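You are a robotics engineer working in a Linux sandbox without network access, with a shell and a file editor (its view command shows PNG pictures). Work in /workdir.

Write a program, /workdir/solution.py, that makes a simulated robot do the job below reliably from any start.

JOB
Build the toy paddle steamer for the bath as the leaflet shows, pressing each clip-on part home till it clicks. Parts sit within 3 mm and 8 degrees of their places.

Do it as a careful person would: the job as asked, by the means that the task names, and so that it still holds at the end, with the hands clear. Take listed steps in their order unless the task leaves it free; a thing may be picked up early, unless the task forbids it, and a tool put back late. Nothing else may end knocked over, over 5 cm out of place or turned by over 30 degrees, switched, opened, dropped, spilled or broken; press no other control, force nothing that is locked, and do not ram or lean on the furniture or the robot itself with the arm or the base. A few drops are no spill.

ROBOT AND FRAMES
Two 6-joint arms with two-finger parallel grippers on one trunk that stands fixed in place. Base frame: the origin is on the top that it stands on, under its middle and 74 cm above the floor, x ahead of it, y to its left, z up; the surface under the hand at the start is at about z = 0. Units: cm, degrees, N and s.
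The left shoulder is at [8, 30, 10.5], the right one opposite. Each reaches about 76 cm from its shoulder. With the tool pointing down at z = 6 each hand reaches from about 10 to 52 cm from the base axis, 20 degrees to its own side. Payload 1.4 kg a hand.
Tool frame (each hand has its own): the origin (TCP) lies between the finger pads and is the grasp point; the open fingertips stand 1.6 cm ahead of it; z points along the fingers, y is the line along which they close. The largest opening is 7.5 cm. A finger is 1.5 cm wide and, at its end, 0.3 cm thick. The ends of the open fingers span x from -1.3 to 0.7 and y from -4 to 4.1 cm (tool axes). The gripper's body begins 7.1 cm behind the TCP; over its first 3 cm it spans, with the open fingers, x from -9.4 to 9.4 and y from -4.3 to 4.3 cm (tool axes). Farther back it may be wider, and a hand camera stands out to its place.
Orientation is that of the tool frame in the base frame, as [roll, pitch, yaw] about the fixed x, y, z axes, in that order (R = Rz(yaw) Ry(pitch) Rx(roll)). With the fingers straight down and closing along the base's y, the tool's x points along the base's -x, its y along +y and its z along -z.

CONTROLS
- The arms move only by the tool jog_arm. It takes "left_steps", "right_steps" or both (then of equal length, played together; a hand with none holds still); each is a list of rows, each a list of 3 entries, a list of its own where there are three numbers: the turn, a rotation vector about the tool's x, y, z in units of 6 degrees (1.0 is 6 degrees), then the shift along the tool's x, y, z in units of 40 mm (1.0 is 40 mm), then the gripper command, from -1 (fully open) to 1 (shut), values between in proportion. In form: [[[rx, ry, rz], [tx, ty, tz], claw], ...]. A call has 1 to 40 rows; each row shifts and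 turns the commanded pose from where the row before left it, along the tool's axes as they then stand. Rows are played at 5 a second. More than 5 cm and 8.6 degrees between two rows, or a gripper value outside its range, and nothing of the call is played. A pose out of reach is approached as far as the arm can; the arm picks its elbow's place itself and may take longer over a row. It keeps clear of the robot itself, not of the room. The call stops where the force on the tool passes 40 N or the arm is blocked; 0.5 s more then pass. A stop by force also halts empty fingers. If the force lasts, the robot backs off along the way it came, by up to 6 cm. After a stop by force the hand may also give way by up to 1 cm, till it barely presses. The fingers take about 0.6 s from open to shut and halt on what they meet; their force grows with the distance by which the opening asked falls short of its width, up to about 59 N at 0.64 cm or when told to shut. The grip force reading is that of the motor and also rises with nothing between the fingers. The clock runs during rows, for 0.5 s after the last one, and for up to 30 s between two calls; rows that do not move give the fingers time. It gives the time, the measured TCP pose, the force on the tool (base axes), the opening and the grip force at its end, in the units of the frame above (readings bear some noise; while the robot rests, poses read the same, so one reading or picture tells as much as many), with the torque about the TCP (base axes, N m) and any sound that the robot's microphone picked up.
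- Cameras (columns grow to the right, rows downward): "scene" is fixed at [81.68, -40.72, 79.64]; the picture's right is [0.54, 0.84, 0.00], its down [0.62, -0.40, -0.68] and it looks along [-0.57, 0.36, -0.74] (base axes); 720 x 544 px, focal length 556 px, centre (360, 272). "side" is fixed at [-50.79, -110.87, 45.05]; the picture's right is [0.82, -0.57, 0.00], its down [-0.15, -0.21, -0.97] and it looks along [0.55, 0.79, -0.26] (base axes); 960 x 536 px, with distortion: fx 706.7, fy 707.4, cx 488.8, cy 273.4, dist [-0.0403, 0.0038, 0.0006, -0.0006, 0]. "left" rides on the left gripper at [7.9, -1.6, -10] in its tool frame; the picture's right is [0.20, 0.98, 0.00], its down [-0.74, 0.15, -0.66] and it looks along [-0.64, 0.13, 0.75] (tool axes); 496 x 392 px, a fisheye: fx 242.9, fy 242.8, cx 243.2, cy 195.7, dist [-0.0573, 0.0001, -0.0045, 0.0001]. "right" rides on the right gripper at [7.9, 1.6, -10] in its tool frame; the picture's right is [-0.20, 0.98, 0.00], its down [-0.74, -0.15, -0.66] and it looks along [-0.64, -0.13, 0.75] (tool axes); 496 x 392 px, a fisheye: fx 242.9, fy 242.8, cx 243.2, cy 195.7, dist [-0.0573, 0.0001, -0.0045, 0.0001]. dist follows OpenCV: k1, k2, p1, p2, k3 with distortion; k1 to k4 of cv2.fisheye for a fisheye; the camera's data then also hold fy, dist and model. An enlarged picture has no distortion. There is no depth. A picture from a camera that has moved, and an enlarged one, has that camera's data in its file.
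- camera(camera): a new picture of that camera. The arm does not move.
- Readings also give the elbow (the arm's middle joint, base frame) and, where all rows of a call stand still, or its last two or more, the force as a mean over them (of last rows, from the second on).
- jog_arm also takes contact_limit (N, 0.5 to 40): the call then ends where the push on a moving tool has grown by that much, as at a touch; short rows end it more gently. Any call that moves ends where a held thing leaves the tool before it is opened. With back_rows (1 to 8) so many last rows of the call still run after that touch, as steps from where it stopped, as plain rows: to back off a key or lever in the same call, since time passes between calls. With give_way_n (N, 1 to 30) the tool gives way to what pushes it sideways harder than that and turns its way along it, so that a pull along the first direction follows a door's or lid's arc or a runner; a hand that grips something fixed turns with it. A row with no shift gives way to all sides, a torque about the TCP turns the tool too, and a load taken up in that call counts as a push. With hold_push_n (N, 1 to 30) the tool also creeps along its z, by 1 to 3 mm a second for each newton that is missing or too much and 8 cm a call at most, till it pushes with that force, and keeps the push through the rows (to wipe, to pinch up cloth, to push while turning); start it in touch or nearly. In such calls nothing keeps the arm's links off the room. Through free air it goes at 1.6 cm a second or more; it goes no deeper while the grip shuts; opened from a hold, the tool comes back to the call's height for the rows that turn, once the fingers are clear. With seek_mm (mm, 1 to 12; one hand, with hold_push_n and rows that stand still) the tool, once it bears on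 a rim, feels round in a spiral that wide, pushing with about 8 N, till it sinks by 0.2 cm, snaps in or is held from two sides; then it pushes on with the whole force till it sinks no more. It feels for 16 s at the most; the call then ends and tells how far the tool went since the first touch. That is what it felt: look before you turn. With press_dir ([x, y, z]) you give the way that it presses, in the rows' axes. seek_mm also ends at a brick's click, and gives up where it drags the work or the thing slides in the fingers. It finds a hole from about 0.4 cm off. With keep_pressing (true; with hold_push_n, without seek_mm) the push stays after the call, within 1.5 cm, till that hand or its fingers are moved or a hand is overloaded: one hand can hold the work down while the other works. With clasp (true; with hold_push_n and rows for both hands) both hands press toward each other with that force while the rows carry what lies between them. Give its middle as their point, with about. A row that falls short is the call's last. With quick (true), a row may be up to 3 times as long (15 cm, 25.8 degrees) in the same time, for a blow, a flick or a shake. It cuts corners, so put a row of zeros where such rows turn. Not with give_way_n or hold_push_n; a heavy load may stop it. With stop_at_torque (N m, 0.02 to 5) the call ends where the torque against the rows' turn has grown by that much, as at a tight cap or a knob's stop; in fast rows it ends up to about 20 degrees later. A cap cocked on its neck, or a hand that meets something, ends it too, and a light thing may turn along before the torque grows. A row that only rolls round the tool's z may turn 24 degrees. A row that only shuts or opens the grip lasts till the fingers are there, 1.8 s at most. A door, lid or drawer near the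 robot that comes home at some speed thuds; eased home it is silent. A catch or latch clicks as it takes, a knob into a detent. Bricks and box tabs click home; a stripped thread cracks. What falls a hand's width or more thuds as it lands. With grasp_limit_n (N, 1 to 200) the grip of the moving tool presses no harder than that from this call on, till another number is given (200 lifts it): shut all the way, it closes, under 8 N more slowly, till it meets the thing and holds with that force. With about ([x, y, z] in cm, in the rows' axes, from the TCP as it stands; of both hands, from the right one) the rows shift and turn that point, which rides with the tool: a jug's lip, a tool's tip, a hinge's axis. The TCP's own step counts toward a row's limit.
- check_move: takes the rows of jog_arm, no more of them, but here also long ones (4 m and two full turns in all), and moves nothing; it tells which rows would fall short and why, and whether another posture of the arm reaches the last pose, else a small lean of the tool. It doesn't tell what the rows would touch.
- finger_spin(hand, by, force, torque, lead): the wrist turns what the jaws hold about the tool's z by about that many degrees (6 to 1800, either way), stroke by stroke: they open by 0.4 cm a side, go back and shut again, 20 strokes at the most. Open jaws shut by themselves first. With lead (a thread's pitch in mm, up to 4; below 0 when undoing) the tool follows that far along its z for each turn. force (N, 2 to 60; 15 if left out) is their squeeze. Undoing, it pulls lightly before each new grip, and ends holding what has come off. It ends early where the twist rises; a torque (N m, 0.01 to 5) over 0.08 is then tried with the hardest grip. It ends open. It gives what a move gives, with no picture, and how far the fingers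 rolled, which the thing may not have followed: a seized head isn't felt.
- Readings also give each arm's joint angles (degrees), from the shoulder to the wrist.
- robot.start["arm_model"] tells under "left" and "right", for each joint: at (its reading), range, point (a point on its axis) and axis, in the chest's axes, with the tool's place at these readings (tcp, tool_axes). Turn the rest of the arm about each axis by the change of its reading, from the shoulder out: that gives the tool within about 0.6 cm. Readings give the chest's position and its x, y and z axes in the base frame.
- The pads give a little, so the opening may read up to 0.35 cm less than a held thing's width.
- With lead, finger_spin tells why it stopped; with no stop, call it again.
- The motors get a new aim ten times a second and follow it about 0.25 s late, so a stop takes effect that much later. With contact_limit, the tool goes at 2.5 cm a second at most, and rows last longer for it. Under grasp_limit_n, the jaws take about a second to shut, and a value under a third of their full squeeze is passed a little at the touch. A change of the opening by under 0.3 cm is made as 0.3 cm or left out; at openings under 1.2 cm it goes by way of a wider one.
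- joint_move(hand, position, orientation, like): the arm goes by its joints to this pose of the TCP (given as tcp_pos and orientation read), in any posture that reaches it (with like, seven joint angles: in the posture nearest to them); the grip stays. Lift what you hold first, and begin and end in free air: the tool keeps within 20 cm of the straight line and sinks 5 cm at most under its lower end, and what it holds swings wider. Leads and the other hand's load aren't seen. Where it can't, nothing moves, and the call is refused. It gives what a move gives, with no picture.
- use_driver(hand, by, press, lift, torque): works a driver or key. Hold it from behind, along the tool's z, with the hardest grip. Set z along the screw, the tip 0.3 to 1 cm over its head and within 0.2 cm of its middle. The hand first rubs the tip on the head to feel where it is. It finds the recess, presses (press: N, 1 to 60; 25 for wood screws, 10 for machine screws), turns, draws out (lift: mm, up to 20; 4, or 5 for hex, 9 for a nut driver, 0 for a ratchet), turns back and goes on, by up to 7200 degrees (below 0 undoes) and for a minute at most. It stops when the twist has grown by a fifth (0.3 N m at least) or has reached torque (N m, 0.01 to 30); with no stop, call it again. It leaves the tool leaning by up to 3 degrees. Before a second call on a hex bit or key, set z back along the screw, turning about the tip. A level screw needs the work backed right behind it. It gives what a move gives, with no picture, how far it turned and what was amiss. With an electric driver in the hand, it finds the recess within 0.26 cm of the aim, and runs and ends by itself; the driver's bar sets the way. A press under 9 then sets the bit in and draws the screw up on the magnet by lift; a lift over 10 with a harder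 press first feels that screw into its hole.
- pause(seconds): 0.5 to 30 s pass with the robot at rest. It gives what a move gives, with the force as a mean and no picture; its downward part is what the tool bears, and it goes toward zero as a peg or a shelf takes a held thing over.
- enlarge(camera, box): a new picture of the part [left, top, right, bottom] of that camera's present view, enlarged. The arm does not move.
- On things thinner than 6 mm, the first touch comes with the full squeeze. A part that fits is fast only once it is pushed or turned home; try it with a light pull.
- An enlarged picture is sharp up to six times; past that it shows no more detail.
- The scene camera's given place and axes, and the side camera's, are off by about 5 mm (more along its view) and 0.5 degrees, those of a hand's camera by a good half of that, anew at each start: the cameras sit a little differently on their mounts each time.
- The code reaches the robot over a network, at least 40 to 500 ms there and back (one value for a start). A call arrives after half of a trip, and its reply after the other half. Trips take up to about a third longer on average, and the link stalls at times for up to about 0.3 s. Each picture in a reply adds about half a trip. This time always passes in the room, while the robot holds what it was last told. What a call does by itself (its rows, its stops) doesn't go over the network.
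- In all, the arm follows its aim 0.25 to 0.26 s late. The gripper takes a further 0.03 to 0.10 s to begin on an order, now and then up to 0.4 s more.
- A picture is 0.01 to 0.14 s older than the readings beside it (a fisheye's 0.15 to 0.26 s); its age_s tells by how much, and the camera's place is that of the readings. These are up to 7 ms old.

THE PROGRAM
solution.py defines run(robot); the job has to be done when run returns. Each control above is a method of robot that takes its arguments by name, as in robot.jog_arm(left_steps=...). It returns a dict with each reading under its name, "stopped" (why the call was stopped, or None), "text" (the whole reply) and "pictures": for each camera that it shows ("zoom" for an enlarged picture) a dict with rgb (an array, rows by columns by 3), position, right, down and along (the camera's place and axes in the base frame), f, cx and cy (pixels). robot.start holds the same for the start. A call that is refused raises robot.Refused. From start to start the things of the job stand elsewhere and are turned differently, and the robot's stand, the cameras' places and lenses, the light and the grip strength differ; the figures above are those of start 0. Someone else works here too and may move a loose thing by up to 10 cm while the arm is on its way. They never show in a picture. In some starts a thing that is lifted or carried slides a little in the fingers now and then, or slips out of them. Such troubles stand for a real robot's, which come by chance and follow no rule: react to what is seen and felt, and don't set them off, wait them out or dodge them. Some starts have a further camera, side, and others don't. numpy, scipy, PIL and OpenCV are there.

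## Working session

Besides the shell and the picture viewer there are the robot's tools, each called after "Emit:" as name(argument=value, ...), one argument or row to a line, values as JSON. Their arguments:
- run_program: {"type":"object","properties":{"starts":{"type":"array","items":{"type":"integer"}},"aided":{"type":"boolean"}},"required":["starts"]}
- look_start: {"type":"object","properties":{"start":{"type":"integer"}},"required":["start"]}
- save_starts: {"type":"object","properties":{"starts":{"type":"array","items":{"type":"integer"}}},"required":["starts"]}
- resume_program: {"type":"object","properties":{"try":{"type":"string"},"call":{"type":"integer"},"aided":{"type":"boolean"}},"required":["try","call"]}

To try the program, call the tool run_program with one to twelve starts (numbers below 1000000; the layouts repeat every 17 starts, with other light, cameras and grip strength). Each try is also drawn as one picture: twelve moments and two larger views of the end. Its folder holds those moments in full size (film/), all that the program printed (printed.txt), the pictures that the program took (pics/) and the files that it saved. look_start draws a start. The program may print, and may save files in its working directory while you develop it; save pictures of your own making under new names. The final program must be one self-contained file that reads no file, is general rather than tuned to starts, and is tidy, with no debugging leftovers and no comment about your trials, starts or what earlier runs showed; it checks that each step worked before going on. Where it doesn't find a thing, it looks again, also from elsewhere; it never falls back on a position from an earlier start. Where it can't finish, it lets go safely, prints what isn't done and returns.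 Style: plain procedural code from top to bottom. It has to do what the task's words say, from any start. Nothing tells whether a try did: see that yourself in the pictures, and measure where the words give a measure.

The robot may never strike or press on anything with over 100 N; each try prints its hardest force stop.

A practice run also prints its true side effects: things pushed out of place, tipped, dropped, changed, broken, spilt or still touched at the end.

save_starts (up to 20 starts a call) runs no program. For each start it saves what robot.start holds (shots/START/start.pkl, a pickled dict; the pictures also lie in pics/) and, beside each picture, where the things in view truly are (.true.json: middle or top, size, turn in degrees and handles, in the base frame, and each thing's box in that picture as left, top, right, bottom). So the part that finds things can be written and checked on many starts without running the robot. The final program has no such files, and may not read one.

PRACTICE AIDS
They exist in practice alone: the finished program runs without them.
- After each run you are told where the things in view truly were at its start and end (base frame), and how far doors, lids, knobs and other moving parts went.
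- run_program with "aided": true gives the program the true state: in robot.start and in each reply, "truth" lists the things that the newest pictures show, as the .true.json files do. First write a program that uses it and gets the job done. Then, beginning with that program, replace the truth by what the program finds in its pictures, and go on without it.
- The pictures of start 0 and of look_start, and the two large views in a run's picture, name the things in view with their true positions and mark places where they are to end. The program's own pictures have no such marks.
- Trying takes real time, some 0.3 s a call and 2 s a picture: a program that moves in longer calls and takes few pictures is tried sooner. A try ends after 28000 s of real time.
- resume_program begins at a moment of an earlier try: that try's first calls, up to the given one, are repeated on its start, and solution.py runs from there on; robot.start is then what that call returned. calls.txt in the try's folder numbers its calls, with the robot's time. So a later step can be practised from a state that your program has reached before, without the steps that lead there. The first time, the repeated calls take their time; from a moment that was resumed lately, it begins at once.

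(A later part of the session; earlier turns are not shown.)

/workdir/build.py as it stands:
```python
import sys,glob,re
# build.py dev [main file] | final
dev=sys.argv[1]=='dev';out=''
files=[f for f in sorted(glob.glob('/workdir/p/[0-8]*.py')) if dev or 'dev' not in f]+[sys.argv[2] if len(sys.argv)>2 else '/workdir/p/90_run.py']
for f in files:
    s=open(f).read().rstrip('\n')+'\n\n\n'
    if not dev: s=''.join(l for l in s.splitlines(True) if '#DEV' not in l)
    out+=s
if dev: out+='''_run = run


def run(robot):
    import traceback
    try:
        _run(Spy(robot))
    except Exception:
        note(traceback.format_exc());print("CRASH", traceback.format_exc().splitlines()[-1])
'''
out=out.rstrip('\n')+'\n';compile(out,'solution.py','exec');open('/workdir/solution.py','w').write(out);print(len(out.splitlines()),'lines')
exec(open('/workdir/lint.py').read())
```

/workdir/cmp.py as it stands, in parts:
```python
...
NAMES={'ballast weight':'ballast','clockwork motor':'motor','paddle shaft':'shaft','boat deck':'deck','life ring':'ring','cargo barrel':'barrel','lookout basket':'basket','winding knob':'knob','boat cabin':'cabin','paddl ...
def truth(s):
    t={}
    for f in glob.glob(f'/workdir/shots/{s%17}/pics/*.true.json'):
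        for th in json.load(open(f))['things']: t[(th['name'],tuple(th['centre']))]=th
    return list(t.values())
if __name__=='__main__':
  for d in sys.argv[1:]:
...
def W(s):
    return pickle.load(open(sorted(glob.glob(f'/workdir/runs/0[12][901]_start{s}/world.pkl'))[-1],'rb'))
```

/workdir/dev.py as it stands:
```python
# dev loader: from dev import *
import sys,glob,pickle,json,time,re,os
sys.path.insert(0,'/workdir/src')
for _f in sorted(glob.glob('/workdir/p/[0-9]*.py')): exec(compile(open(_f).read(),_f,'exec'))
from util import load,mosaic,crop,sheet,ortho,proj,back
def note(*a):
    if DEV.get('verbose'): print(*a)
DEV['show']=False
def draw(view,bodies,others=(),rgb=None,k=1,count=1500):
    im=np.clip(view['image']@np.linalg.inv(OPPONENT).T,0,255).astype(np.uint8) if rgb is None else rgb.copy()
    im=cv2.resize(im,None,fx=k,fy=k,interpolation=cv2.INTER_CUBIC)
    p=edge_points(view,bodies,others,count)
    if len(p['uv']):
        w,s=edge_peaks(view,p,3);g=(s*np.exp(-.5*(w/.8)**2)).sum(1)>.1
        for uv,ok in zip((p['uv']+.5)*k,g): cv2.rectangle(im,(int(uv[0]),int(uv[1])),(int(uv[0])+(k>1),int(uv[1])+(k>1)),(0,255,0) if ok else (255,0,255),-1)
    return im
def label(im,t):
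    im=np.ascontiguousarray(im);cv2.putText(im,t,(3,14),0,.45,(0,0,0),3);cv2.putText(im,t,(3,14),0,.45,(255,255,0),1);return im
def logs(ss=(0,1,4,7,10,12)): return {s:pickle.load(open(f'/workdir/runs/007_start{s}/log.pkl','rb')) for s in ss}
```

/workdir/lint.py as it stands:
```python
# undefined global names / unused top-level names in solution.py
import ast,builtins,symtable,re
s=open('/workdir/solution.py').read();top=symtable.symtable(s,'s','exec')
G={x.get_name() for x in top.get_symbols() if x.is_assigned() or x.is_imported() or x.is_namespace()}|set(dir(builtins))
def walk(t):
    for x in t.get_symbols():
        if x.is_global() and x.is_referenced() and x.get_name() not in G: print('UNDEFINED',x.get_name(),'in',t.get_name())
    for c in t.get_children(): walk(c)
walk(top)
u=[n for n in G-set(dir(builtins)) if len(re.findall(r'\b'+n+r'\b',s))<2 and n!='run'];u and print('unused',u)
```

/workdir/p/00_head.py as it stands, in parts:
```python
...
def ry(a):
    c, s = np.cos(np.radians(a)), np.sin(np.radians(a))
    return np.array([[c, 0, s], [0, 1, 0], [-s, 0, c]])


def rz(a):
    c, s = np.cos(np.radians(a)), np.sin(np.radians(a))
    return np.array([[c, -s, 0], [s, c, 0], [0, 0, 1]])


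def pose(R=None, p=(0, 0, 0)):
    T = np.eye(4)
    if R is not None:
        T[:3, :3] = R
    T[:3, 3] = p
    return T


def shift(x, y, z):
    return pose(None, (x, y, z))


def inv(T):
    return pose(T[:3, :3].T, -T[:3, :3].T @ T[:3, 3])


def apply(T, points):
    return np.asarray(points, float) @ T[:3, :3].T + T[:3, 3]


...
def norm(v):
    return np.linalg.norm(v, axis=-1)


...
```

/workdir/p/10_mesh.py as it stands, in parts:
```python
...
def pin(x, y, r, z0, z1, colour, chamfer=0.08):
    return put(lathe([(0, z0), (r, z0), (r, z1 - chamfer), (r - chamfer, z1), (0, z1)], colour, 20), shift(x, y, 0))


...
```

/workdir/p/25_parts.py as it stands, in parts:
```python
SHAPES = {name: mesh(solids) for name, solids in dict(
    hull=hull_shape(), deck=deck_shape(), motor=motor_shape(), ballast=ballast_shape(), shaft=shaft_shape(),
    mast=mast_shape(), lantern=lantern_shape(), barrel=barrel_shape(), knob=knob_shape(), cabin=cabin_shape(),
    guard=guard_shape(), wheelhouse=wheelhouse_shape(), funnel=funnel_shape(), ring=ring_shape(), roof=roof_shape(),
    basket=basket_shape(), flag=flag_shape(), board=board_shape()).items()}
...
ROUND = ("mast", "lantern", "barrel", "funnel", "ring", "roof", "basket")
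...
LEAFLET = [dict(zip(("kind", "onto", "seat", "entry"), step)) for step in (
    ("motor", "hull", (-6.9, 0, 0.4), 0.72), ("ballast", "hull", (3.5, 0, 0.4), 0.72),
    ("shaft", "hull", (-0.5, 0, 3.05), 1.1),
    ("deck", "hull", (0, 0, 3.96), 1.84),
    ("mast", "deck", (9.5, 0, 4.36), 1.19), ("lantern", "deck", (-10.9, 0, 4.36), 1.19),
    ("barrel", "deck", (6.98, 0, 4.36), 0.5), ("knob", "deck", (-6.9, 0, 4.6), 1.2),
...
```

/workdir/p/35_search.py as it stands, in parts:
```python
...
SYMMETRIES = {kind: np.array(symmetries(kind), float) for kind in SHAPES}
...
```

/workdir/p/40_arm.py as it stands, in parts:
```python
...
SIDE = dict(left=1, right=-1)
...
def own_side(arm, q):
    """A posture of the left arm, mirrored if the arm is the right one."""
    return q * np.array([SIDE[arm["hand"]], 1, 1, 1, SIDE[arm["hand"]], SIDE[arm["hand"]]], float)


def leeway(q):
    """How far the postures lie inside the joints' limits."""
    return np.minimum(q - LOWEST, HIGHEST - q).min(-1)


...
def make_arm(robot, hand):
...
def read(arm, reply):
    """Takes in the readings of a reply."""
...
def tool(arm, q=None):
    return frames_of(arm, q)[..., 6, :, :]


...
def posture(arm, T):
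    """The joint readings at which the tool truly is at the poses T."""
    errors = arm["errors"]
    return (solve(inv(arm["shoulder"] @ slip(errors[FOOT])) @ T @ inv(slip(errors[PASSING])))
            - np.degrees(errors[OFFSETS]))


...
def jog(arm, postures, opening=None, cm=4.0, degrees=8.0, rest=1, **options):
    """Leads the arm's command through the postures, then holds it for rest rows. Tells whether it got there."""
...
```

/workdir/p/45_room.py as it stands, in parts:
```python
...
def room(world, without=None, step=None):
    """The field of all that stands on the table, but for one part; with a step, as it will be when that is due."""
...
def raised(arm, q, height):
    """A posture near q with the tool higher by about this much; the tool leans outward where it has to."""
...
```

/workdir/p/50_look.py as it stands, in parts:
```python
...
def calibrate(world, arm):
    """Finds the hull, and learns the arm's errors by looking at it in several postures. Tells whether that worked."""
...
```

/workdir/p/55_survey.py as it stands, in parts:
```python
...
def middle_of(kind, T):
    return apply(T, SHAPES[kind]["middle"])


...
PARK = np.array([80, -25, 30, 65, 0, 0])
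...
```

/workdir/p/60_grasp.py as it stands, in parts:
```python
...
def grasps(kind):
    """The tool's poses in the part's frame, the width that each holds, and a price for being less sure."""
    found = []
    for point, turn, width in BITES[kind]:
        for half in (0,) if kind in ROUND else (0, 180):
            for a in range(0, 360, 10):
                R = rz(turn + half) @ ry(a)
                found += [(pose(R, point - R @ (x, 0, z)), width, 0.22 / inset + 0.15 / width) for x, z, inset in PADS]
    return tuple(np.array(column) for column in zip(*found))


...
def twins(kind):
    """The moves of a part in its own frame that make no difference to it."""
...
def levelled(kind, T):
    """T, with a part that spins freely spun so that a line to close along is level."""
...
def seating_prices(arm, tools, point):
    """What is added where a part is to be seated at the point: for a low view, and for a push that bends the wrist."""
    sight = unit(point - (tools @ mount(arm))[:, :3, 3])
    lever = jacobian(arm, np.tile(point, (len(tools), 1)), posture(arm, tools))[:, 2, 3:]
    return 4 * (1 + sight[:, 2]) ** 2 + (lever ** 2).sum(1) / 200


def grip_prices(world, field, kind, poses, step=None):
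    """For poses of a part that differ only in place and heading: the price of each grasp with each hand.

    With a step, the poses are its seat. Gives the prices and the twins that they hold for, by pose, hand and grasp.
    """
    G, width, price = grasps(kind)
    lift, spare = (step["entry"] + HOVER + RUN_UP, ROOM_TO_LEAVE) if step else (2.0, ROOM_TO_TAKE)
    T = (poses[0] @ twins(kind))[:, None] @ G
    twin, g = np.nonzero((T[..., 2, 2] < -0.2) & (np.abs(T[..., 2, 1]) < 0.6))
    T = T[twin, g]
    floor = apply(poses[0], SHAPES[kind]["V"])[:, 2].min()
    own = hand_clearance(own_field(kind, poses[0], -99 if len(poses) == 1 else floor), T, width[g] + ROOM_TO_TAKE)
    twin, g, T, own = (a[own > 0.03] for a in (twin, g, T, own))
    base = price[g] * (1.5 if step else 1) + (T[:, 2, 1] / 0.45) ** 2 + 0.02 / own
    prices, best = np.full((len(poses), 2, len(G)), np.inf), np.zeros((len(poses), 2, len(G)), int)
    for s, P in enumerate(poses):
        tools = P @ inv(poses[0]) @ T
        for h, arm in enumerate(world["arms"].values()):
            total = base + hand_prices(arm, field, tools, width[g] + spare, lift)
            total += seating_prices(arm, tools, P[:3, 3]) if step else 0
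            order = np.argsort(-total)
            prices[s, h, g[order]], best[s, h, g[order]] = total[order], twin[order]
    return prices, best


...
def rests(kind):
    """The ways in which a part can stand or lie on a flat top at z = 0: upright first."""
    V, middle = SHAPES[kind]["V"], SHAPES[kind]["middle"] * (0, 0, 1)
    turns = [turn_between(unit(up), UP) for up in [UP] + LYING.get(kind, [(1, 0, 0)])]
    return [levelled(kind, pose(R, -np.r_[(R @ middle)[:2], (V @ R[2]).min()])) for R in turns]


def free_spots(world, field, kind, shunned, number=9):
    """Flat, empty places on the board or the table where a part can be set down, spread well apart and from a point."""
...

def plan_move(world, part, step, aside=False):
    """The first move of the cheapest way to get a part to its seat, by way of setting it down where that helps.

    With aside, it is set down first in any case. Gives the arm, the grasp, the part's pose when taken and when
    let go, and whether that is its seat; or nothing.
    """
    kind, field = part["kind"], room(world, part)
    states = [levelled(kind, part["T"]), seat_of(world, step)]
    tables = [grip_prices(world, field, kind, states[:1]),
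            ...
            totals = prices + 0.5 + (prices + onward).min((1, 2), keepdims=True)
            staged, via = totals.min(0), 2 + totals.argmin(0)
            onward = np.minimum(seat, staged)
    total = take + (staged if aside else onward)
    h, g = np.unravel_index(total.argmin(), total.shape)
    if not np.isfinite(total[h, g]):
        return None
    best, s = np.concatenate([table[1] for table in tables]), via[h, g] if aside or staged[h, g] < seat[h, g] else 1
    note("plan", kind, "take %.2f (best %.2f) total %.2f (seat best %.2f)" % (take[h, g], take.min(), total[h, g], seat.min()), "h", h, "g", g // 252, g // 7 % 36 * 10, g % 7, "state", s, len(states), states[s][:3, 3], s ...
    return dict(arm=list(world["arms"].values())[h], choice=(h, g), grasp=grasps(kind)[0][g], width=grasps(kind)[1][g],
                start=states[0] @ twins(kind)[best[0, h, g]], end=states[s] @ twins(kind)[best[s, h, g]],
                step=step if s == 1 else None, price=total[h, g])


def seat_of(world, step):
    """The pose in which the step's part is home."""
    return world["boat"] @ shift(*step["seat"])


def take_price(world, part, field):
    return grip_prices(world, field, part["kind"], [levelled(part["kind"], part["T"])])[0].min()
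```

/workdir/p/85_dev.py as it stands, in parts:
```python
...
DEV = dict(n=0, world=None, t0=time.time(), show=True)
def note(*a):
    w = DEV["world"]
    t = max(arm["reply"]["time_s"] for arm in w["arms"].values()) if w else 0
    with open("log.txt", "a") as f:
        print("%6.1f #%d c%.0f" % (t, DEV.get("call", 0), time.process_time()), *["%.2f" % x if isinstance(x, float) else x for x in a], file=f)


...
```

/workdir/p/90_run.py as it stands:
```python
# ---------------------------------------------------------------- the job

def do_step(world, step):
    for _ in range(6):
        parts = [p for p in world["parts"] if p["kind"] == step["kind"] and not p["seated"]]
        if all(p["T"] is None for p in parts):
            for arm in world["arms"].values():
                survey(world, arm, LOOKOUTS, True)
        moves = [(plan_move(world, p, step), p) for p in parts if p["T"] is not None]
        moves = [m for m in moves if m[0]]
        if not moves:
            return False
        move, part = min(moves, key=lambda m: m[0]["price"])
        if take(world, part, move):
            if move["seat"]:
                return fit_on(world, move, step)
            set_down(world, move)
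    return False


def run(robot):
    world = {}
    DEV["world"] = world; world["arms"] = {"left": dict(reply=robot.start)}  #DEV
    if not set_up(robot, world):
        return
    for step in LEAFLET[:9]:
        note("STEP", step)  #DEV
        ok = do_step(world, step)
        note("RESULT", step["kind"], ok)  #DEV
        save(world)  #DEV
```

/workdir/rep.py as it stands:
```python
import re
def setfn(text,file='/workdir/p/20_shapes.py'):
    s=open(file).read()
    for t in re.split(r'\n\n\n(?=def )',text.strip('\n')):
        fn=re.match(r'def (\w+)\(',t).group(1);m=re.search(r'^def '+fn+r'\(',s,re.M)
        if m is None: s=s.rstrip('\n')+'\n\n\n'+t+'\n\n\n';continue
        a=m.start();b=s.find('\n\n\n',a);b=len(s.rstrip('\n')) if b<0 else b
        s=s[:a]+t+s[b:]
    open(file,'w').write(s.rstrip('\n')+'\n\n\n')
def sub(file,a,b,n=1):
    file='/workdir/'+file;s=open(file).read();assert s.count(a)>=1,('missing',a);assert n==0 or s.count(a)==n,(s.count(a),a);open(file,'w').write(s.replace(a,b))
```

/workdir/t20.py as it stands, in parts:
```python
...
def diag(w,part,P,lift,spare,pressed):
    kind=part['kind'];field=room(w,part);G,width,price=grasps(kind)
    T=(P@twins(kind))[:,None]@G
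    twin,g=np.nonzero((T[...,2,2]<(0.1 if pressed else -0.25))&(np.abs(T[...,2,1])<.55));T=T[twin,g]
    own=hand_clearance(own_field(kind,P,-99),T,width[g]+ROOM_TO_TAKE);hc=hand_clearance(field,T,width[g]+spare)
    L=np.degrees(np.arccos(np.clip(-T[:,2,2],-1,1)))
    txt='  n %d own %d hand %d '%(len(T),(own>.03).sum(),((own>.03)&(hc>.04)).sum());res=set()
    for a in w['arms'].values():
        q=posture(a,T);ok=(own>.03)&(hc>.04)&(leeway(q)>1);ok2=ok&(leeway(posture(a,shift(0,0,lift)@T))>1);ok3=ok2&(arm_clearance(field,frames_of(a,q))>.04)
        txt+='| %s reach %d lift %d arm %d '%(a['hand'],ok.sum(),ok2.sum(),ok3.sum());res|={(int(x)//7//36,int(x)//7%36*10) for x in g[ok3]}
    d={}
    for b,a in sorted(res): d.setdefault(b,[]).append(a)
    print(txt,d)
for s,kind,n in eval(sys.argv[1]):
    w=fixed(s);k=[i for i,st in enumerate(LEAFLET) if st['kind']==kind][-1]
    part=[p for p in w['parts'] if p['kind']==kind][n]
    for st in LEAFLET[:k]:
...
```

```bash
cd /workdir; ls runs/006_start4 runs/006_start4/pics | head -60 | tr '\n' ' '; ls v | tr '\n' ' '
```

```text
runs/006_start4: calls.txt film film.png pics printed.txt solution.py  runs/006_start4/pics: 000_left.json 000_left.png 000_right.json 000_right.png 000_scene.json 000_scene.png 000_side.json 000_side.png 004_zoom.json 004_zoom.png 005_zoom.json 005_zoom.png 006_zoom.json 006_zoom.png 010_zoom.json 010_zoom.png 011_zoom.json 011_zoom.png 012_zoom.json 012_zoom.png 016_zoom.json 016_zoom.png 017_zoom.json 017_zoom.png 018_zoom.json 018_zoom.png 021_zoom.json 021_zoom.png 022_zoom.json 022_zoom.png 023_zoom.json 023_zoom.png 027_zoom.json 027_zoom.png 028_zoom.json 028_zoom.png 029_zoom.json 029_zoom.png 030_zoom.json 030_zoom.png 031_zoom.json 031_zoom.png 032_zoom.json 032_zoom.png 033_zoom.json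 033_zoom.png 034_zoom.json 034_zoom.png 035_left.json 035_left.png 20_shapes_0.py 20_shapes_1.py 60_old.py 65_old.py a.jpg a.txt arm.pkl b.jpg b.txt handobs.pkl leaf.jpg leaf.py m0.jpg m1.jpg m2.jpg m3.jpg mos2.jpg mos7.jpg mounts.pkl s.jpg sceneobs.pkl 
```

```bash
cd /workdir; python - <<'E'
import cv2,glob,numpy as np
fs=sorted(glob.glob('runs/006_start4/pics/*zoom.png'))
ims=[]
for f in fs:
    im=cv2.resize(cv2.imread(f),(360,272));cv2.putText(im,f[-12:-9],(3,14),0,.5,(0,255,255),1);ims.append(im)
cv2.imwrite('v/s.jpg',np.vstack([np.hstack(ims[i:i+5]) for i in range(0,20,5)]))
E
```

```text
(no output)
```

View /workdir/v/s.jpg

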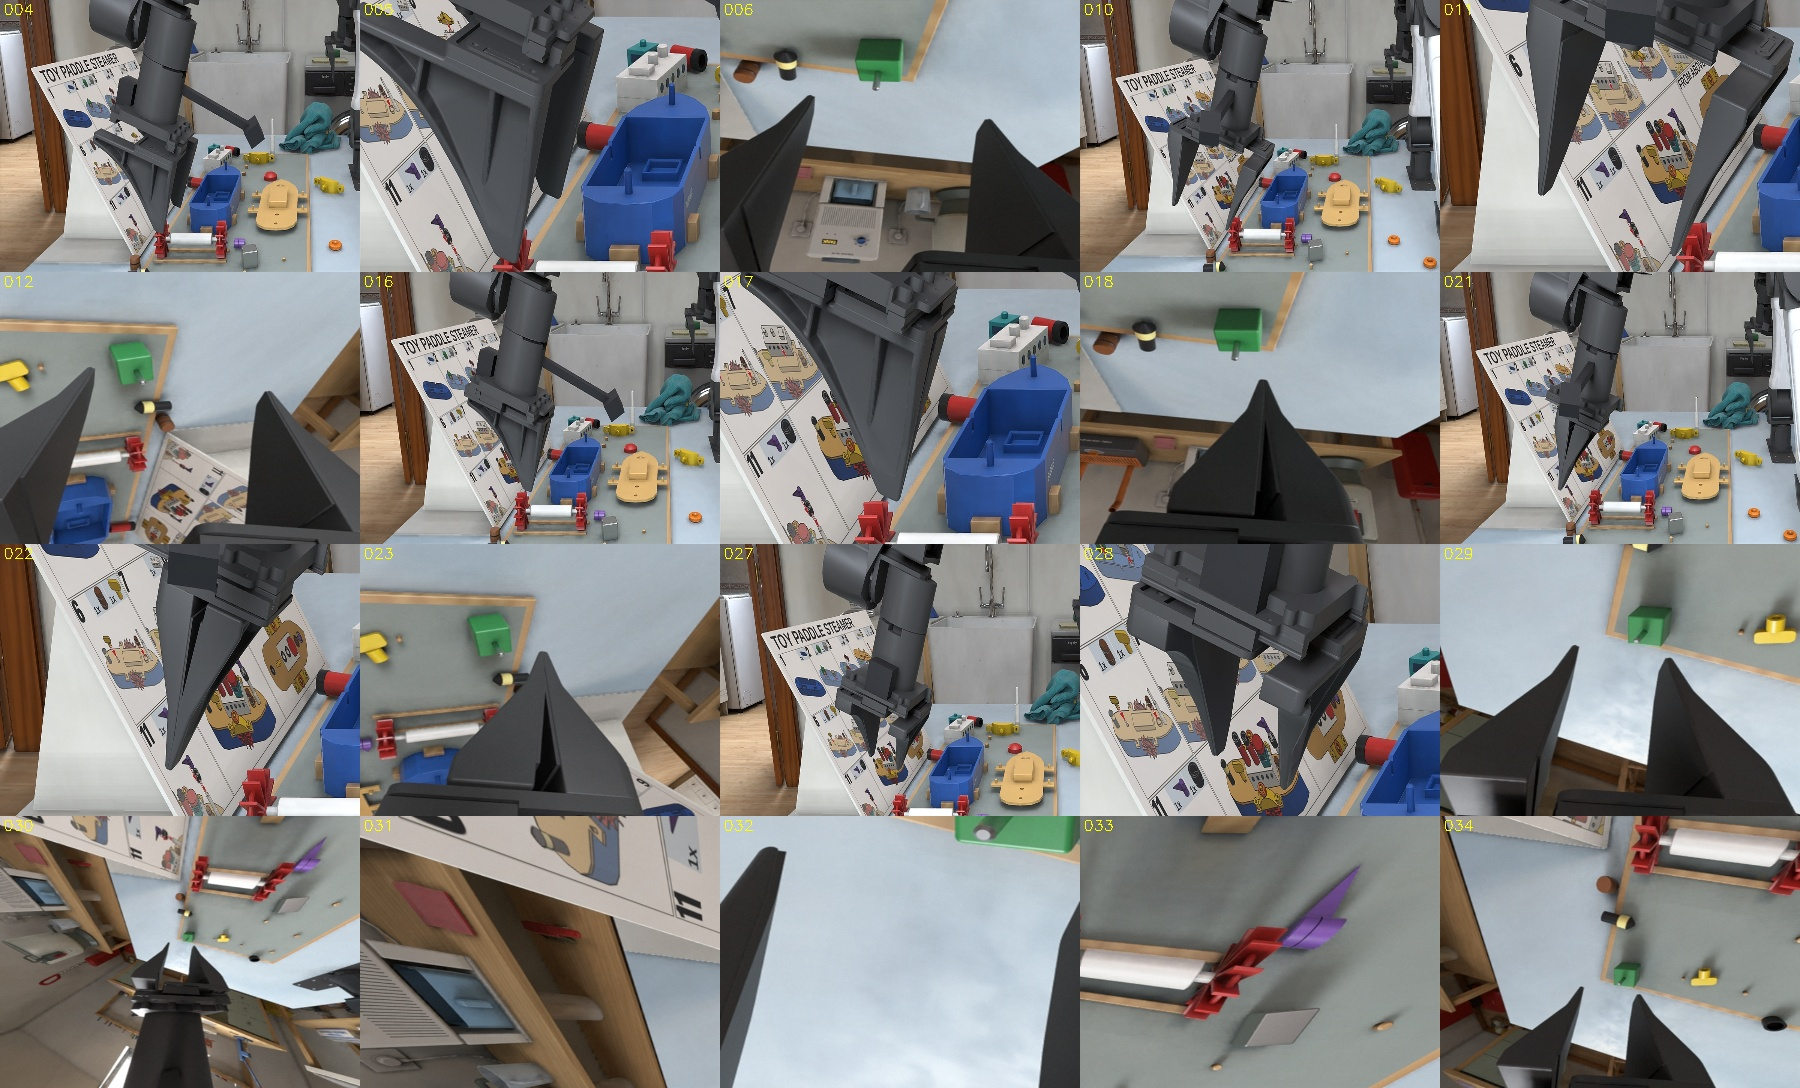

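```bash
cd /workdir; cat > x/e4.py <<'E'
def run(robot):
    world = DEV["world"] = dict(arms={"left": dict(reply=robot.start)})
    world.update(robot=robot, arms={hand: make_arm(robot, hand) for hand in SIDE}, parts=[], boat=None, leads=[])
    left, right = world["arms"].values()
    jog(right, [np.array([0, 0, 5, 70, 0, 0]), own_side(right, PARK)])
    jog(left, [np.array([0, 0, 5, 70, 0, 0])])
    calibrate(world, left); arm = left
    jog(arm, [np.array([0, 0, 5, 70, 0, 0])], 0)
    jog(arm, [np.array([35, 0, 5, 70, 0, 0])], 0)
    for lean, side in ((0, 1), (58, 1), (68, 1), (48, -1), (58, -1)):
        best = None
        for az in range(0, 360, 10):
            for r in (28, 32, 36, 40):
                R = rz(az) @ ry(180) @ ry(side * lean)
                if (R[2, 0] * side > 0): R = rz(az) @ ry(180) @ ry(-side * lean)
                low = np.array([0, 0, 1.33]) if lean == 0 else np.array([9.3, -1.6, -9.9]) if side > 0 else np.array([-9.4, 0, -6.6])
                spot = np.array([6 + r * np.cos(.7), 30 + r * np.sin(.7), 0])
                T = pose(R, spot - R @ low)
                f = min(leeway(posture(arm, T)), leeway(posture(arm, shift(0, 0, 4) @ T)))
                if T[1, 3] > 38 and (best is None or f > best[0]): best = (f, T, low)
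        f, T, low = best
        note("case", lean, side, f, T[:3, 3], T[2, :3])
        jog(arm, [raised(arm, arm["aim"], 6), raised(arm, posture(arm, T), 9), raised(arm, posture(arm, T), 3)], 0)
        for h in np.arange(1.5, -3.5, -0.4):
            jog(arm, [posture(arm, shift(0, 0, h) @ T)], rest=0)
            M = tool(arm)
            note("  h %.1f" % h, "low point z %.2f" % apply(M, low)[2], "tcp z %.2f" % M[2, 3], "lean %.1f" % np.degrees(np.arccos(-M[2, 2])), arm["force"])
            if arm["force"][2] > 8: break
    jog(arm, [raised(arm, arm["aim"], 8)])
E
python build.py dev x/e4.py
```

```text
1993 lines
unused ['take_price', 'json', 'set_down', 'plan_move', 'save', 'fit_on', 'set_up', 'sys']
```

Emit:
run_program(
  starts=[10],
)

```text
start 10: the program ran to its end; ended at 91 s after 61 calls; force stops 0; side effects: none; picture: runs/022_start10/film.png
truly, at the start (base frame, cm): ballast weight middle [44.2, 15.1, 2.1], turned -4.0 degrees; clockwork motor middle [50.1, 11.6, 3.6], turned 95.0 degrees; paddle shaft middle [43.4, 3.4, 3.5], turned -90.0 degrees; boat deck middle [27.3, -11.9, 2.5], turned 83.0 degrees; life ring middle [20.0, 4.0, 0.4], turned 92.0 degrees; life ring middle [13.0, 6.2, 0.4], turned 142.0 degrees; cargo barrel middle [43.1, 19.2, 2.2], turned 82.0 degrees; lookout basket middle [19.9, 10.4, 1.1], turned 89.0 degrees; winding knob middle [37.5, 20.6, 1.5], turned 176.0 degrees; boat cabin middle [46.7, -41.1, 2.9], turned -121.0 degrees; paddle guard middle [34.0, -40.9, 2.1], turned 124.0 degrees; boat funnel middle [50.0, -27.2, 1.9], turned 166.0 degrees; paddle guard middle [17.1, -40.3, 1.2], turned 109.0 degrees; boat funnel middle [34.1, -57.7, 1.0], turned -84.0 degrees; wheelhouse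 middle [45.2, -57.3, 2.1], turned -138.0 degrees; wheelhouse roof middle [49.5, -50.5, 1.7], turned -92.0 degrees
truly, at the end (base frame, cm): ballast weight middle [44.2, 15.1, 2.1], turned -4.0 degrees; clockwork motor middle [50.1, 11.6, 3.6], turned 95.0 degrees; paddle shaft middle [43.4, 3.4, 3.5], turned -90.0 degrees; boat deck middle [27.3, -11.9, 2.5], turned 83.0 degrees; life ring middle [20.0, 4.0, 0.4], turned 92.0 degrees; life ring middle [13.0, 6.2, 0.4], turned 142.0 degrees; cargo barrel middle [43.1, 19.2, 2.2], turned 82.0 degrees; lookout basket middle [19.9, 10.4, 1.1], turned 89.0 degrees; winding knob middle [37.5, 20.6, 1.5], turned 176.0 degrees; boat cabin middle [46.7, -41.1, 2.9], turned -121.0 degrees; paddle guard middle [34.0, -40.9, 2.1], turned 124.0 degrees; boat funnel middle [50.1, -26.6, 1.9], turned 78.0 degrees; paddle guard middle [17.1, -40.3, 1.2], turned 109.0 degrees; boat funnel middle [34.1, -57.7, 1.0], turned -84.0 degrees; wheelhouse middle [45.2, -57.3, 2.1], turned -138.0 degrees; wheelhouse roof middle [49.5, -50.5, 1.7], turned -92.0 degrees
```

```bash
cd /workdir; grep -A100 case runs/022_start10/log.txt | cut -c14- | cut -c1-130; grep ODD runs/02[12]_start10/log.txt | head -5
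```

```text
 case 0 1 27.43 [27.42 48.04  1.33] [-0.  0. -1.]
   h 1.5 low point z 1.58 tcp z 2.91 lean 0.8 [-0.3 -0.2  0.8]
   h 1.1 low point z 1.22 tcp z 2.55 lean 0.4 [1.4 0.3 1.7]
   h 0.7 low point z 0.80 tcp z 2.13 lean 0.5 [-0.2  1.1  2.2]
   h 0.3 low point z 0.42 tcp z 1.75 lean 0.6 [-1.5 -1.2  4. ]
   h -0.1 low point z 0.36 tcp z 1.69 lean 0.5 [ 0.4 -1.8 14.3]
 case 58 1 63.84 [48.57 61.83  2.64] [-0.85  0.   -0.53]
   h 1.5 low point z 1.63 tcp z 4.03 lean 56.9 [0.5 0.1 0.9]
   h 1.1 low point z 1.23 tcp z 3.75 lean 57.4 [-1.1 -0.5  2.5]
   h 0.7 low point z 0.86 tcp z 3.38 lean 57.4 [0.  0.  2.1]
   h 0.3 low point z 0.43 tcp z 2.95 lean 57.4 [ 0.1 -0.3  2.8]
   h -0.1 low point z 0.05 tcp z 2.56 lean 57.4 [ 0.  -0.2  2.2]
   h -0.5 low point z -0.32 tcp z 2.19 lean 57.4 [ 0.8 -0.5  3.5]
   h -0.9 low point z -0.82 tcp z 1.67 lean 57.3 [0.4 0.5 2.1]
   h -1.3 low point z -1.21 tcp z 1.30 lean 57.4 [ 0.6 -0.1  1.7]
   h -1.7 low point z -1.51 tcp z 1.01 lean 57.4 [-0.9  0.   3.2]
   h -2.1 low point z -1.97 tcp z 0.52 lean 57.3 [-1.4 -0.3  1.9]
   h -2.5 low point z -2.40 tcp z 0.12 lean 57.4 [-0.8 -0.4  2.2]
   h -2.9 low point z -2.73 tcp z -0.22 lean 57.4 [-0.3  0.9  1.9]
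   h -3.3 low point z -3.09 tcp z -0.58 lean 57.4 [0.9 1.2 2. ]
 case 68 1 55.58 [48.79 59.54  4.91] [-0.93  0.   -0.37]
   h 1.5 low point z 1.58 tcp z 6.23 lean 66.9 [-0.1  0.1  1.7]
   h 1.1 low point z 1.29 tcp z 6.05 lean 67.4 [ 0.3 -0.4  3.6]
   h 0.7 low point z 0.83 tcp z 5.57 lean 67.3 [-0.7  0.5  2.3]
   h 0.3 low point z 0.45 tcp z 5.21 lean 67.4 [ 0.1 -0.3  2.6]
   h -0.1 low point z 0.10 tcp z 4.84 lean 67.3 [ 0.5 -1.4  2. ]
   h -0.5 low point z -0.33 tcp z 4.43 lean 67.4 [0.2 0.3 2. ]
   h -0.9 low point z -0.75 tcp z 3.99 lean 67.3 [ 0.4 -0.5  2.4]
   h -1.3 low point z -1.12 tcp z 3.62 lean 67.3 [-0.5 -0.1  2.2]
   h -1.7 low point z -1.48 tcp z 3.26 lean 67.3 [0.6 0.1 1. ]
   h -2.1 low point z -1.95 tcp z 2.79 lean 67.3 [ 0.7 -0.8  2.5]
   h -2.5 low point z -2.37 tcp z 2.37 lean 67.3 [-0.5 -0.1  3.2]
   h -2.9 low point z -2.72 tcp z 2.02 lean 67.3 [ 0.8 -0.5  1.9]
   h -3.3 low point z -3.16 tcp z 1.58 lean 67.3 [ 0.7 -0.2  2.6]
 case 48 -1 36.58 [34.61 39.46  2.57] [ 0.74  0.   -0.67]
   h 1.5 low point z 1.51 tcp z 4.00 lean 47.6 [-0.4  0.5  1.6]
   h 1.1 low point z 1.13 tcp z 3.60 lean 47.5 [-0.2 -1.   2.6]
   h 0.7 low point z 0.96 tcp z 3.51 lean 47.9 [-2.   1.5  7.2]
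   h 0.3 low point z 0.86 tcp z 3.56 lean 48.7 [-5.8  2.7 20.5]
 case 58 -1 30.62 [34.22 39.93  4.47] [ 0.85  0.   -0.53]
   h 1.5 low point z 1.66 tcp z 6.03 lean 57.4 [ 1.2 -0.7  1.8]
   h 1.1 low point z 1.20 tcp z 5.57 lean 57.4 [-0.2  0.   1. ]
   h 0.7 low point z 0.83 tcp z 5.20 lean 57.4 [-0.6 -0.9  3.3]
   h 0.3 low point z 0.75 tcp z 5.25 lean 58.1 [-3.4  3.5 11.9]
```

View /workdir/runs/022_start10/film.png

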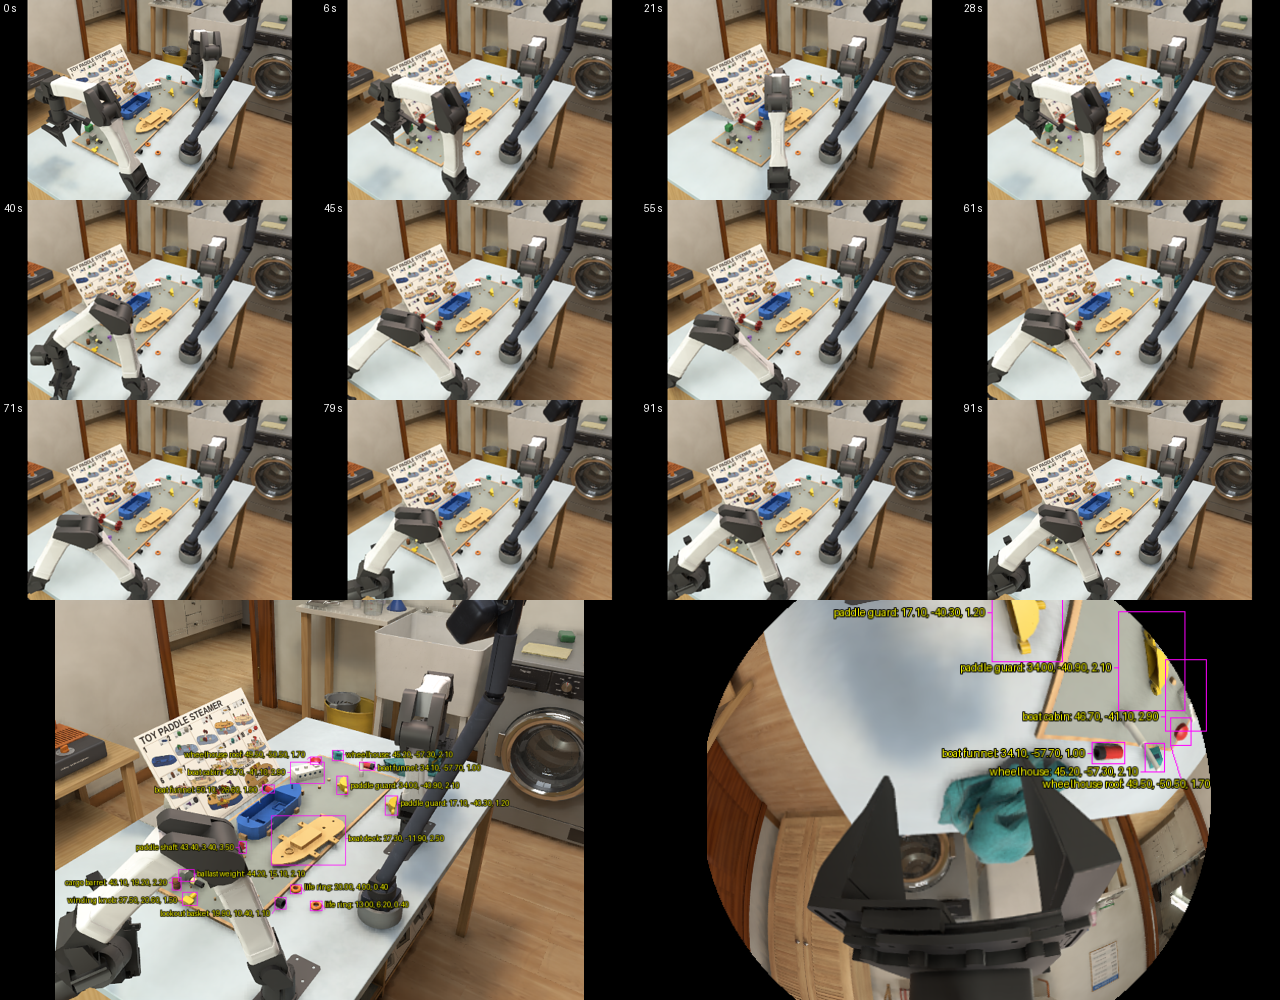

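```bash
cd /workdir
python - <<'E'
from rep import *
sub('p/60_grasp.py','for a in range(0, 360, 10):','for a in range(0, 360, 5):')
sub('p/60_grasp.py','g // 252, g // 7 % 36 * 10','g // 504, g // 7 % 72 * 5')
sub('t20.py','(int(x)//7//36,int(x)//7%36*10)','(int(x)//504,int(x)//7%72*5)')
sub('t20.py',"    for b,a in sorted(res): d.setdefault(b,[]).append(a)\n","    for b,a in sorted(res):\n        l=d.setdefault(b,[])\n        if l and l[-1][1]==a-5: l[-1][1]=a\n        else: l.append([a,a])\n")
sub('t20.py','(0.1 if pressed else -0.25)','-.2')
E
(python t19.py 0 1 2 3 4 5 6 7 -k knob,flag > v/a.txt &  python t19.py 8 9 10 11 12 13 14 15 16 -k knob,flag > v/b.txt; wait); cat v/a.txt v/b.txt;  python t20.py "[(1,'knob',0),(4,'flag',0)]"
```

```text
0 5s kno l10(37>65) fla NONE
1 4s kno l12(12>12)r8(42>60) fla r4(25>24)
2 3s kno NONE fla NONE
3 7s kno l13(12>12)l9(42>59) fla NONE
4 7s kno l13(7>7)r10(37>65) fla NONE
5 5s kno l10(37>65) fla NONE
6 4s kno l10(37>65) fla NONE
7 7s kno l13(22>22)l9(37>65) fla NONE
8 7s kno l13(17>17)r9(37>65) fla NONE
9 4s kno l12(2>2)l9(37>65) fla r4(25>25)
10 5s kno l10(42>59) fla NONE
11 2s kno l9(42>59) fla r4(19>19)
12 7s kno l13(2>2)l10(37>64) fla NONE
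13 7s kno l15(26>12)l10(37>64) fla NONE
14 4s kno l13(19>2)l10(37>65) fla r4(25>24)
15 7s kno l13(7>7)l9(42>60) fla l5(0>0)r3(20>19)
16 4s kno l12(20>12)r8(42>60) fla NONE
1 knob [38.51 24.85  1.49] z axis [-0.61 -0.76 -0.22] x [-0.78  0.63 -0.  ]
  n 1792 own 1206 hand 306 | left reach 228 lift 222 arm 222 | right reach 8 lift 6 arm 6  {2: [[70, 110], [235, 315]], 3: [[70, 110], [235, 315]], 4: [[75, 100], [235, 310]], 5: [[75, 100], [235, 310]]}
  n 3472 own 2492 hand 1310 | left reach 418 lift 382 arm 382 | right reach 260 lift 220 arm 220  {0: [[115, 165]], 1: [[115, 165]], 2: [[110, 165]], 3: [[110, 165]], 6: [[115, 165]], 7: [[115, 165]]}
4 flag [35.28  8.65  1.36] z axis [1.   0.05 0.01] x [-0.05  0.98  0.21]
  n 868 own 382 hand 42 | left reach 19 lift 19 arm 19 | right reach 5 lift 3 arm 3  {11: [[45, 115]]}
  n 3038 own 1781 hand 1665 | left reach 44 lift 35 arm 35 | right reach 590 lift 418 arm 418  {0: [[125, 125], [190, 255]], 1: [[105, 160]], 2: [[110, 135]], 5: [[105, 165]], 6: [[125, 160]], 7: [[190, 200]], 9: [[105, 170]], 10: [[145, 165]], 13: [[105, 170]]}
```

```bash
cd /workdir; python - <<'E'
from rep import *
s=open('p/60_grasp.py').read()
a=s.index('def plan_move(');b=s.index('def seat_of(')
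s=s[:a]+'''def stopovers(world, field, part, step, aside):
    """Yields groups of poses in which a part may be let go on its way, each with the step if they are on its pin."""
    kind = part["kind"]
    full = 360 // min(len(SYMMETRIES[kind]), 2)
    if kind in ("knob", "flag") and not aside:
        yield [seat_of(world, step) @ pose(rz(a)) for a in range(15, full, 15)], step
    spots = free_spots(world, field, kind, middle_of(kind, part["T"]) if aside else None)
    for k, rest in enumerate(rests(kind) if spots else ()):
        headings = range(0, 360, 20) if k else (0, 7) if kind in ROUND else range(0, full, 20)
        yield [pose(rz(a), spot) @ rest for spot in spots for a in headings], None


def plan_move(world, part, step, aside=False):
    """The first move of the cheapest way to get a part to its seat, with stopovers where they help; or nothing.

    With aside, the part is only to be put out of the way, ready for its step.
    """
    kind, field = part["kind"], room(world, part)
    ends, steps, start = [seat_of(world, step)], [step], levelled(kind, part["T"])
    (take,), (taken,) = grip_prices(world, field, kind, [start])
    prices, placed = grip_prices(world, room(world, part, step) if aside else field, kind, ends, step)
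    take, first = take + part["failed"], prices + (np.inf if aside else 0)
    if np.isinf(take.min()):
        return None
    for poses, on_pin in stopovers(world, field, part, step, aside):
        if (take + first).min() < (5 if len(ends) == 1 else 11):
            break
        ends, steps = ends + poses, steps + [on_pin] * len(poses)
        prices, placed = (np.concatenate(both) for both in
                          zip((prices, placed), grip_prices(world, field, kind, poses, on_pin)))
        first = np.concatenate([prices[:1], prices[1:] + np.inf])
        for _ in range(3):
            first[1:] = prices[1:] + 0.5 + (prices[1:] + first.min(0)).min((1, 2), keepdims=True)
        first[0] += np.inf if aside else 0
    total = take + first
    s, h, g = np.unravel_index(total.argmin(), total.shape)
    if np.isinf(total[s, h, g]):
        return None
    note("plan", kind, "take %.2f (best %.2f) put %.2f total %.2f (seat best %.2f)" % (take[h, g], take.min(), prices[s, h, g], total[s, h, g], prices[0].min()), "h", h, "g", g // 504, g // 7 % 72 * 5, g % 7, "end", s, len(ends), ends[s][:3, 3], ends[s][2, 2])  #DEV
    return dict(part=part, arm=list(world["arms"].values())[h], grasp=grasps(kind)[0][g], width=grasps(kind)[1][g],
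                start=start @ twins(kind)[taken[h, g]], end=ends[s] @ twins(kind)[placed[s, h, g]],
                step=steps[s], last=s == 0, price=total[s, h, g])


'''+s[b:]
open('p/60_grasp.py','w').write(s)
sub('p/60_grasp.py','-99 if len(poses) == 1 else floor','-99 if step or len(poses) == 1 else floor')
sub('p/60_grasp.py','return 4 * (1 + sight','return 2.5 * (1 + sight')
sub('p/60_grasp.py','With a step, the poses are its seat.','With a step, the poses are on its seat.')
sub('p/60_grasp.py','''    prices, best = np.full((len(poses), 2, len(G)), np.inf), np.zeros((len(poses), 2, len(G)), int)''','''    prices, best = np.full((len(poses), 2, len(G)), np.inf, np.float32), np.zeros((len(poses), 2, len(G)), np.int8)''')
sub('p/60_grasp.py','''            total += seating_prices(arm, tools, P[:3, 3]) if step else 0
            order = np.argsort(-total)
''','''            order = np.flatnonzero(total < np.inf)
            if step:
                total[order] += seating_prices(arm, tools[order], P[:3, 3])
            order = order[np.argsort(-total[order])]
''')
E
cat > p/80_job.py <<'E'
# ---------------------------------------------------------------- the job

def loose_parts(world):
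    return [part for part in world["parts"] if part["T"] is not None and not part["seated"]]


def last_step(part):
    return [step for step in LEAFLET if step["kind"] == part["kind"]][-1]


def save_from_the_boat(world, step):
    """Moves the later parts aside that the growing boat would make hard to take."""
    for part in loose_parts(world):
        x, y, _ = apply(inv(world["boat"]), middle_of(part["kind"], part["T"]))
        if part["kind"] != step["kind"] and abs(x) < 18 and -12 < y and part["moves"] < 3:
            later = take_price(world, part, room(world, part, last_step(part)))
            if later > 3 and later > take_price(world, part, room(world, part)) + 1.2:
                move = plan_move(world, part, last_step(part), True)
                if move:
                    carry(world, move)


def clear_the_way(world, part, step, price):
    """Moves a loose part aside that keeps this one from being put on for less than the price. Tells if there was one."""
    ends = middle_of(part["kind"], part["T"]), seat_of(world, step)[:3, 3]
    near = [(norm(ends - middle_of(p["kind"], p["T"])).min() - SHAPES[p["kind"]]["radius"], p)
            for p in loose_parts(world) if p is not part and p["moves"] < 3]
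    near = [p for distance, p in sorted(near, key=lambda pair: pair[0])[:5] if distance < 13]
    for gone in [[p] for p in near] + [near]:
        rest = dict(world, parts=[p for p in world["parts"] if not any(p is other for other in gone)])
        freed = plan_move(rest, part, step)
        for other in gone if freed and freed["price"] < price else ():
            move = plan_move(world, other, last_step(other), True)
            if move:
                carry(world, move)
                return True
    return False
E
cat > t19.py <<'E'
# offline run of the planner: t19.py [layouts] [-k kinds]
from cmp import *
import dev
a=sys.argv[1:];kinds=None
if '-k' in a: kinds=a[a.index('-k')+1].split(',');a=a[:a.index('-k')]
def fixed(s):
    w=W(s);tr=truth(s);P=[];B=[]
    for p in w['parts']: p['failed']=0;p['moves']=0
    bad={(2,'ballast'):(36.2,13.4,2.1),(7,'roof'):(49.8,-42.3,1.3),(13,'roof'):(38.2,-55.7,1.7),(15,'roof'):(52,-36.3,1.7)}
    for p in w['parts'][1:]:
        if (s,p['kind']) in bad: p['T']=shift(*(np.array(bad[s,p['kind']])-SHAPES[p['kind']]['middle']))
        c=middle_of(p['kind'],p['T']);ts=[t for t in tr if NAMES.get(t['name'])==p['kind']]
        t=min(ts,key=lambda t:norm(c-t['centre'])) if ts else None
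        if t and norm(c-t['centre'])<5: P.append(p);B.append(t['centre'])
    hx=37.45 if s==0 else 42.45;hy=w['boat'][1,3];hy=np.round((hy+7.5)/5)*5-7.53
    M=w['boat']@inv(pose(rz(-90),(hx,hy,.9)))
    for p,b in zip(P,B): p['T']=shift(*(apply(M,b)-middle_of(p['kind'],p['T'])))@p['T']
    return w
def lean(T): return np.degrees(np.arccos(min(-T[2,2],1)))
txt=['']
def carry(w,m):
    p=m['part'];p['moves']+=1
    txt[0]+='%s%s%.0f(%d>%d)'%('' if p['kind']==txt[1] else '['+p['kind']+']',m['arm']['hand'][0],m['price'],lean(m['start']@m['grasp']),lean(m['end']@m['grasp']))
    p['T']=m['end'];p['seated']=m['last']
dev.carry=carry
if __name__=='__main__':
 for s in [int(x) for x in a] or range(17):
    w=fixed(s);out=[];t0=time.process_time()
    for step in LEAFLET:
        parts=[p for p in w['parts'] if p['kind']==step['kind'] and not p['seated']];txt[:]=['',step['kind']]
        part=parts[0]
        if not kinds: save_from_the_boat(w,step)
        for k in range(6 if not kinds or step['kind'] in kinds else 0):
            ms=[m for m in (plan_move(w,p,step) for p in parts) if m]
            if not ms:
                if any(clear_the_way(w,p,step,99) for p in parts): continue
                txt[0]+='NONE%s'%np.round(middle_of(part['kind'],part['T']),0);break
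            m=min(ms,key=lambda m:m['price']);part=m['part'];carry(w,m)
            if m['last']: break
        part['T'],part['seated']=seat_of(w,step),True
        if txt[0] and (kinds or not re.fullmatch(r'[lr][1-5]\(\d+>[0-4]?\d\)',txt[0])): out.append(step['kind'][:3]+' '+txt[0])
    print(s,'%.0fs'%(time.process_time()-t0),' '.join(out),flush=True)
E
(python t19.py 0 1 2 3 4 5 6 7 > v/a.txt &  python t19.py 8 9 10 11 12 13 14 15 16 > v/b.txt; wait); cat v/a.txt v/b.txt
```

```text
0 38s mot [funnel]r6(10>10)l2(9>10) kno l8(37>65) gua r5(35>54)r2(4>5) whe r6(5>4)r4(39>50)r2(10>10) fun l5(37>54) rin l9(5>4)r4(0>0) fla l13(38>54)r2(10>10)
1 40s bal l5(38>35)r3(0>0) lan l7(3>3)l4(46>39) kno l11(12>12)r7(42>60) gua r6(45>44)r3(10>9) gua r6(34>54)r2(4>4) fun r10(20>74) bas l5(0>0)r3(15>14)
2 27s kno NONE[52.  8.  1.] gua r6(33>50)r2(0>0) gua r8(20>69) fun r7(14>74) fla l16(18>18)r10(52>39)r2(19>19)
3 22s kno l11(12>12)l7(42>59) gua r6(34>54)r2(10>9) whe NONE[ 52. -27.   1.] fla l16(19>19)r10(47>44)r2(19>19)
4 40s mot [funnel]r6(20>20)l2(14>15) bar l5(35>34)r2(4>5) kno l11(2>2)r8(37>65) gua l6(45>44)r2(15>15) gua r6(35>54)r2(4>5) bas l5(0>0)r2(15>15) fla l16(17>17)r10(52>40)r2(20>20)
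5 45s bal l7(47>40)l3(10>9) lan l7(28>28)l4(46>39) kno l11(2>2)l8(37>65) gua l6(44>44)l3(15>14) gua r9(9>10)r5(35>54)l2(4>4) fun NONE[ 41. -13.   2.] fun NONE[ 34. -37.   1.] fla l16(17>17)r10(47>44)r2(19>19)
6 38s bal l5(10>30)r3(4>4) kno l8(37>65) gua r7(30>59) gua r8(24>65) fun r5(19>70) fun r6(30>30)r4(49>39) fla l15(47>44)r4(34>34)
7 34s bal l8(20>20)r6(49>40)r3(4>4) kno l9(47>54)l2(20>20) gua r6(29>60) fun r8(14>74) rin l6(30>30) fla l16(19>19)r10(47>44)r2(20>20)
8 34s bal l8(9>10)r6(50>40)r3(4>4) lan l7(16>70) bar l4(29>10)r2(4>4) kno l11(17>17)l8(37>65) gua NONE[ 21. -23.   2.] fun r4(29>59) bas l5(14>14)r3(15>14) fla r11(47>44)r3(19>20)
9 50s lan l7(23>23)l4(46>40) kno l11(2>2)l8(37>65) gua r8(25>65) fun r6(0>0)r3(49>40) fun r6(15>15)l4(45>45)
10 35s mot [funnel]r6(21>20)l4(29>29) bal l5(9>10)r3(0>0) lan l7(3>3)r4(46>39) kno l8(42>59) gua r9(5>4)r6(35>54)r2(10>9) gua r6(35>54)r2(10>9) fla r10(47>44)r2(14>14)
11 30s mot [funnel]r7(24>20)l3(3>19) bal l8(4>4)r6(40>50)r3(0>0) kno l8(37>64) gua r5(39>50)r2(10>9)
12 37s kno l9(47>54)l2(9>9) cab r4(15>15)l2(15>14) gua r5(32>50)l2(4>4) fun r4(34>54) fun r7(45>45)l3(45>44) rin NONE[23. 33.  0.] fla l16(17>17)r11(47>44)r3(24>24)
13 34s bal l8(20>20)r6(40>50)r3(0>0) kno l13(26>12)l8(37>64) gua r9(0>0)r5(35>54)r2(0>0) fun r4(24>64) bas l5(0>0)r2(10>9) fla r13(29>65)r2(14>14)
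14 34s bal l5(41>29)r3(0>0) lan NONE[54. 17.  1.] kno l11(19>2)l8(37>65) gua r5(44>44)r2(10>9) fun r6(10>10)l4(45>44) bas l5(0>0)r2(15>14)
15 42s lan l7(8>8)l4(46>40) bar l6(40>50)r2(10>9) kno l11(7>7)l8(37>65) fun r6(5>4)r3(45>44) fun NONE[ 54. -15.   1.]
16 24s mot [funnel]r6(0>0)l2(14>14) lan l4(45>64) kno l11(20>12)r7(42>60) gua r7(46>44)r2(4>5) gua NONE[ 14. -19.   1.] rin r6(30>30) fla NONE[34. 13.  1.]
```

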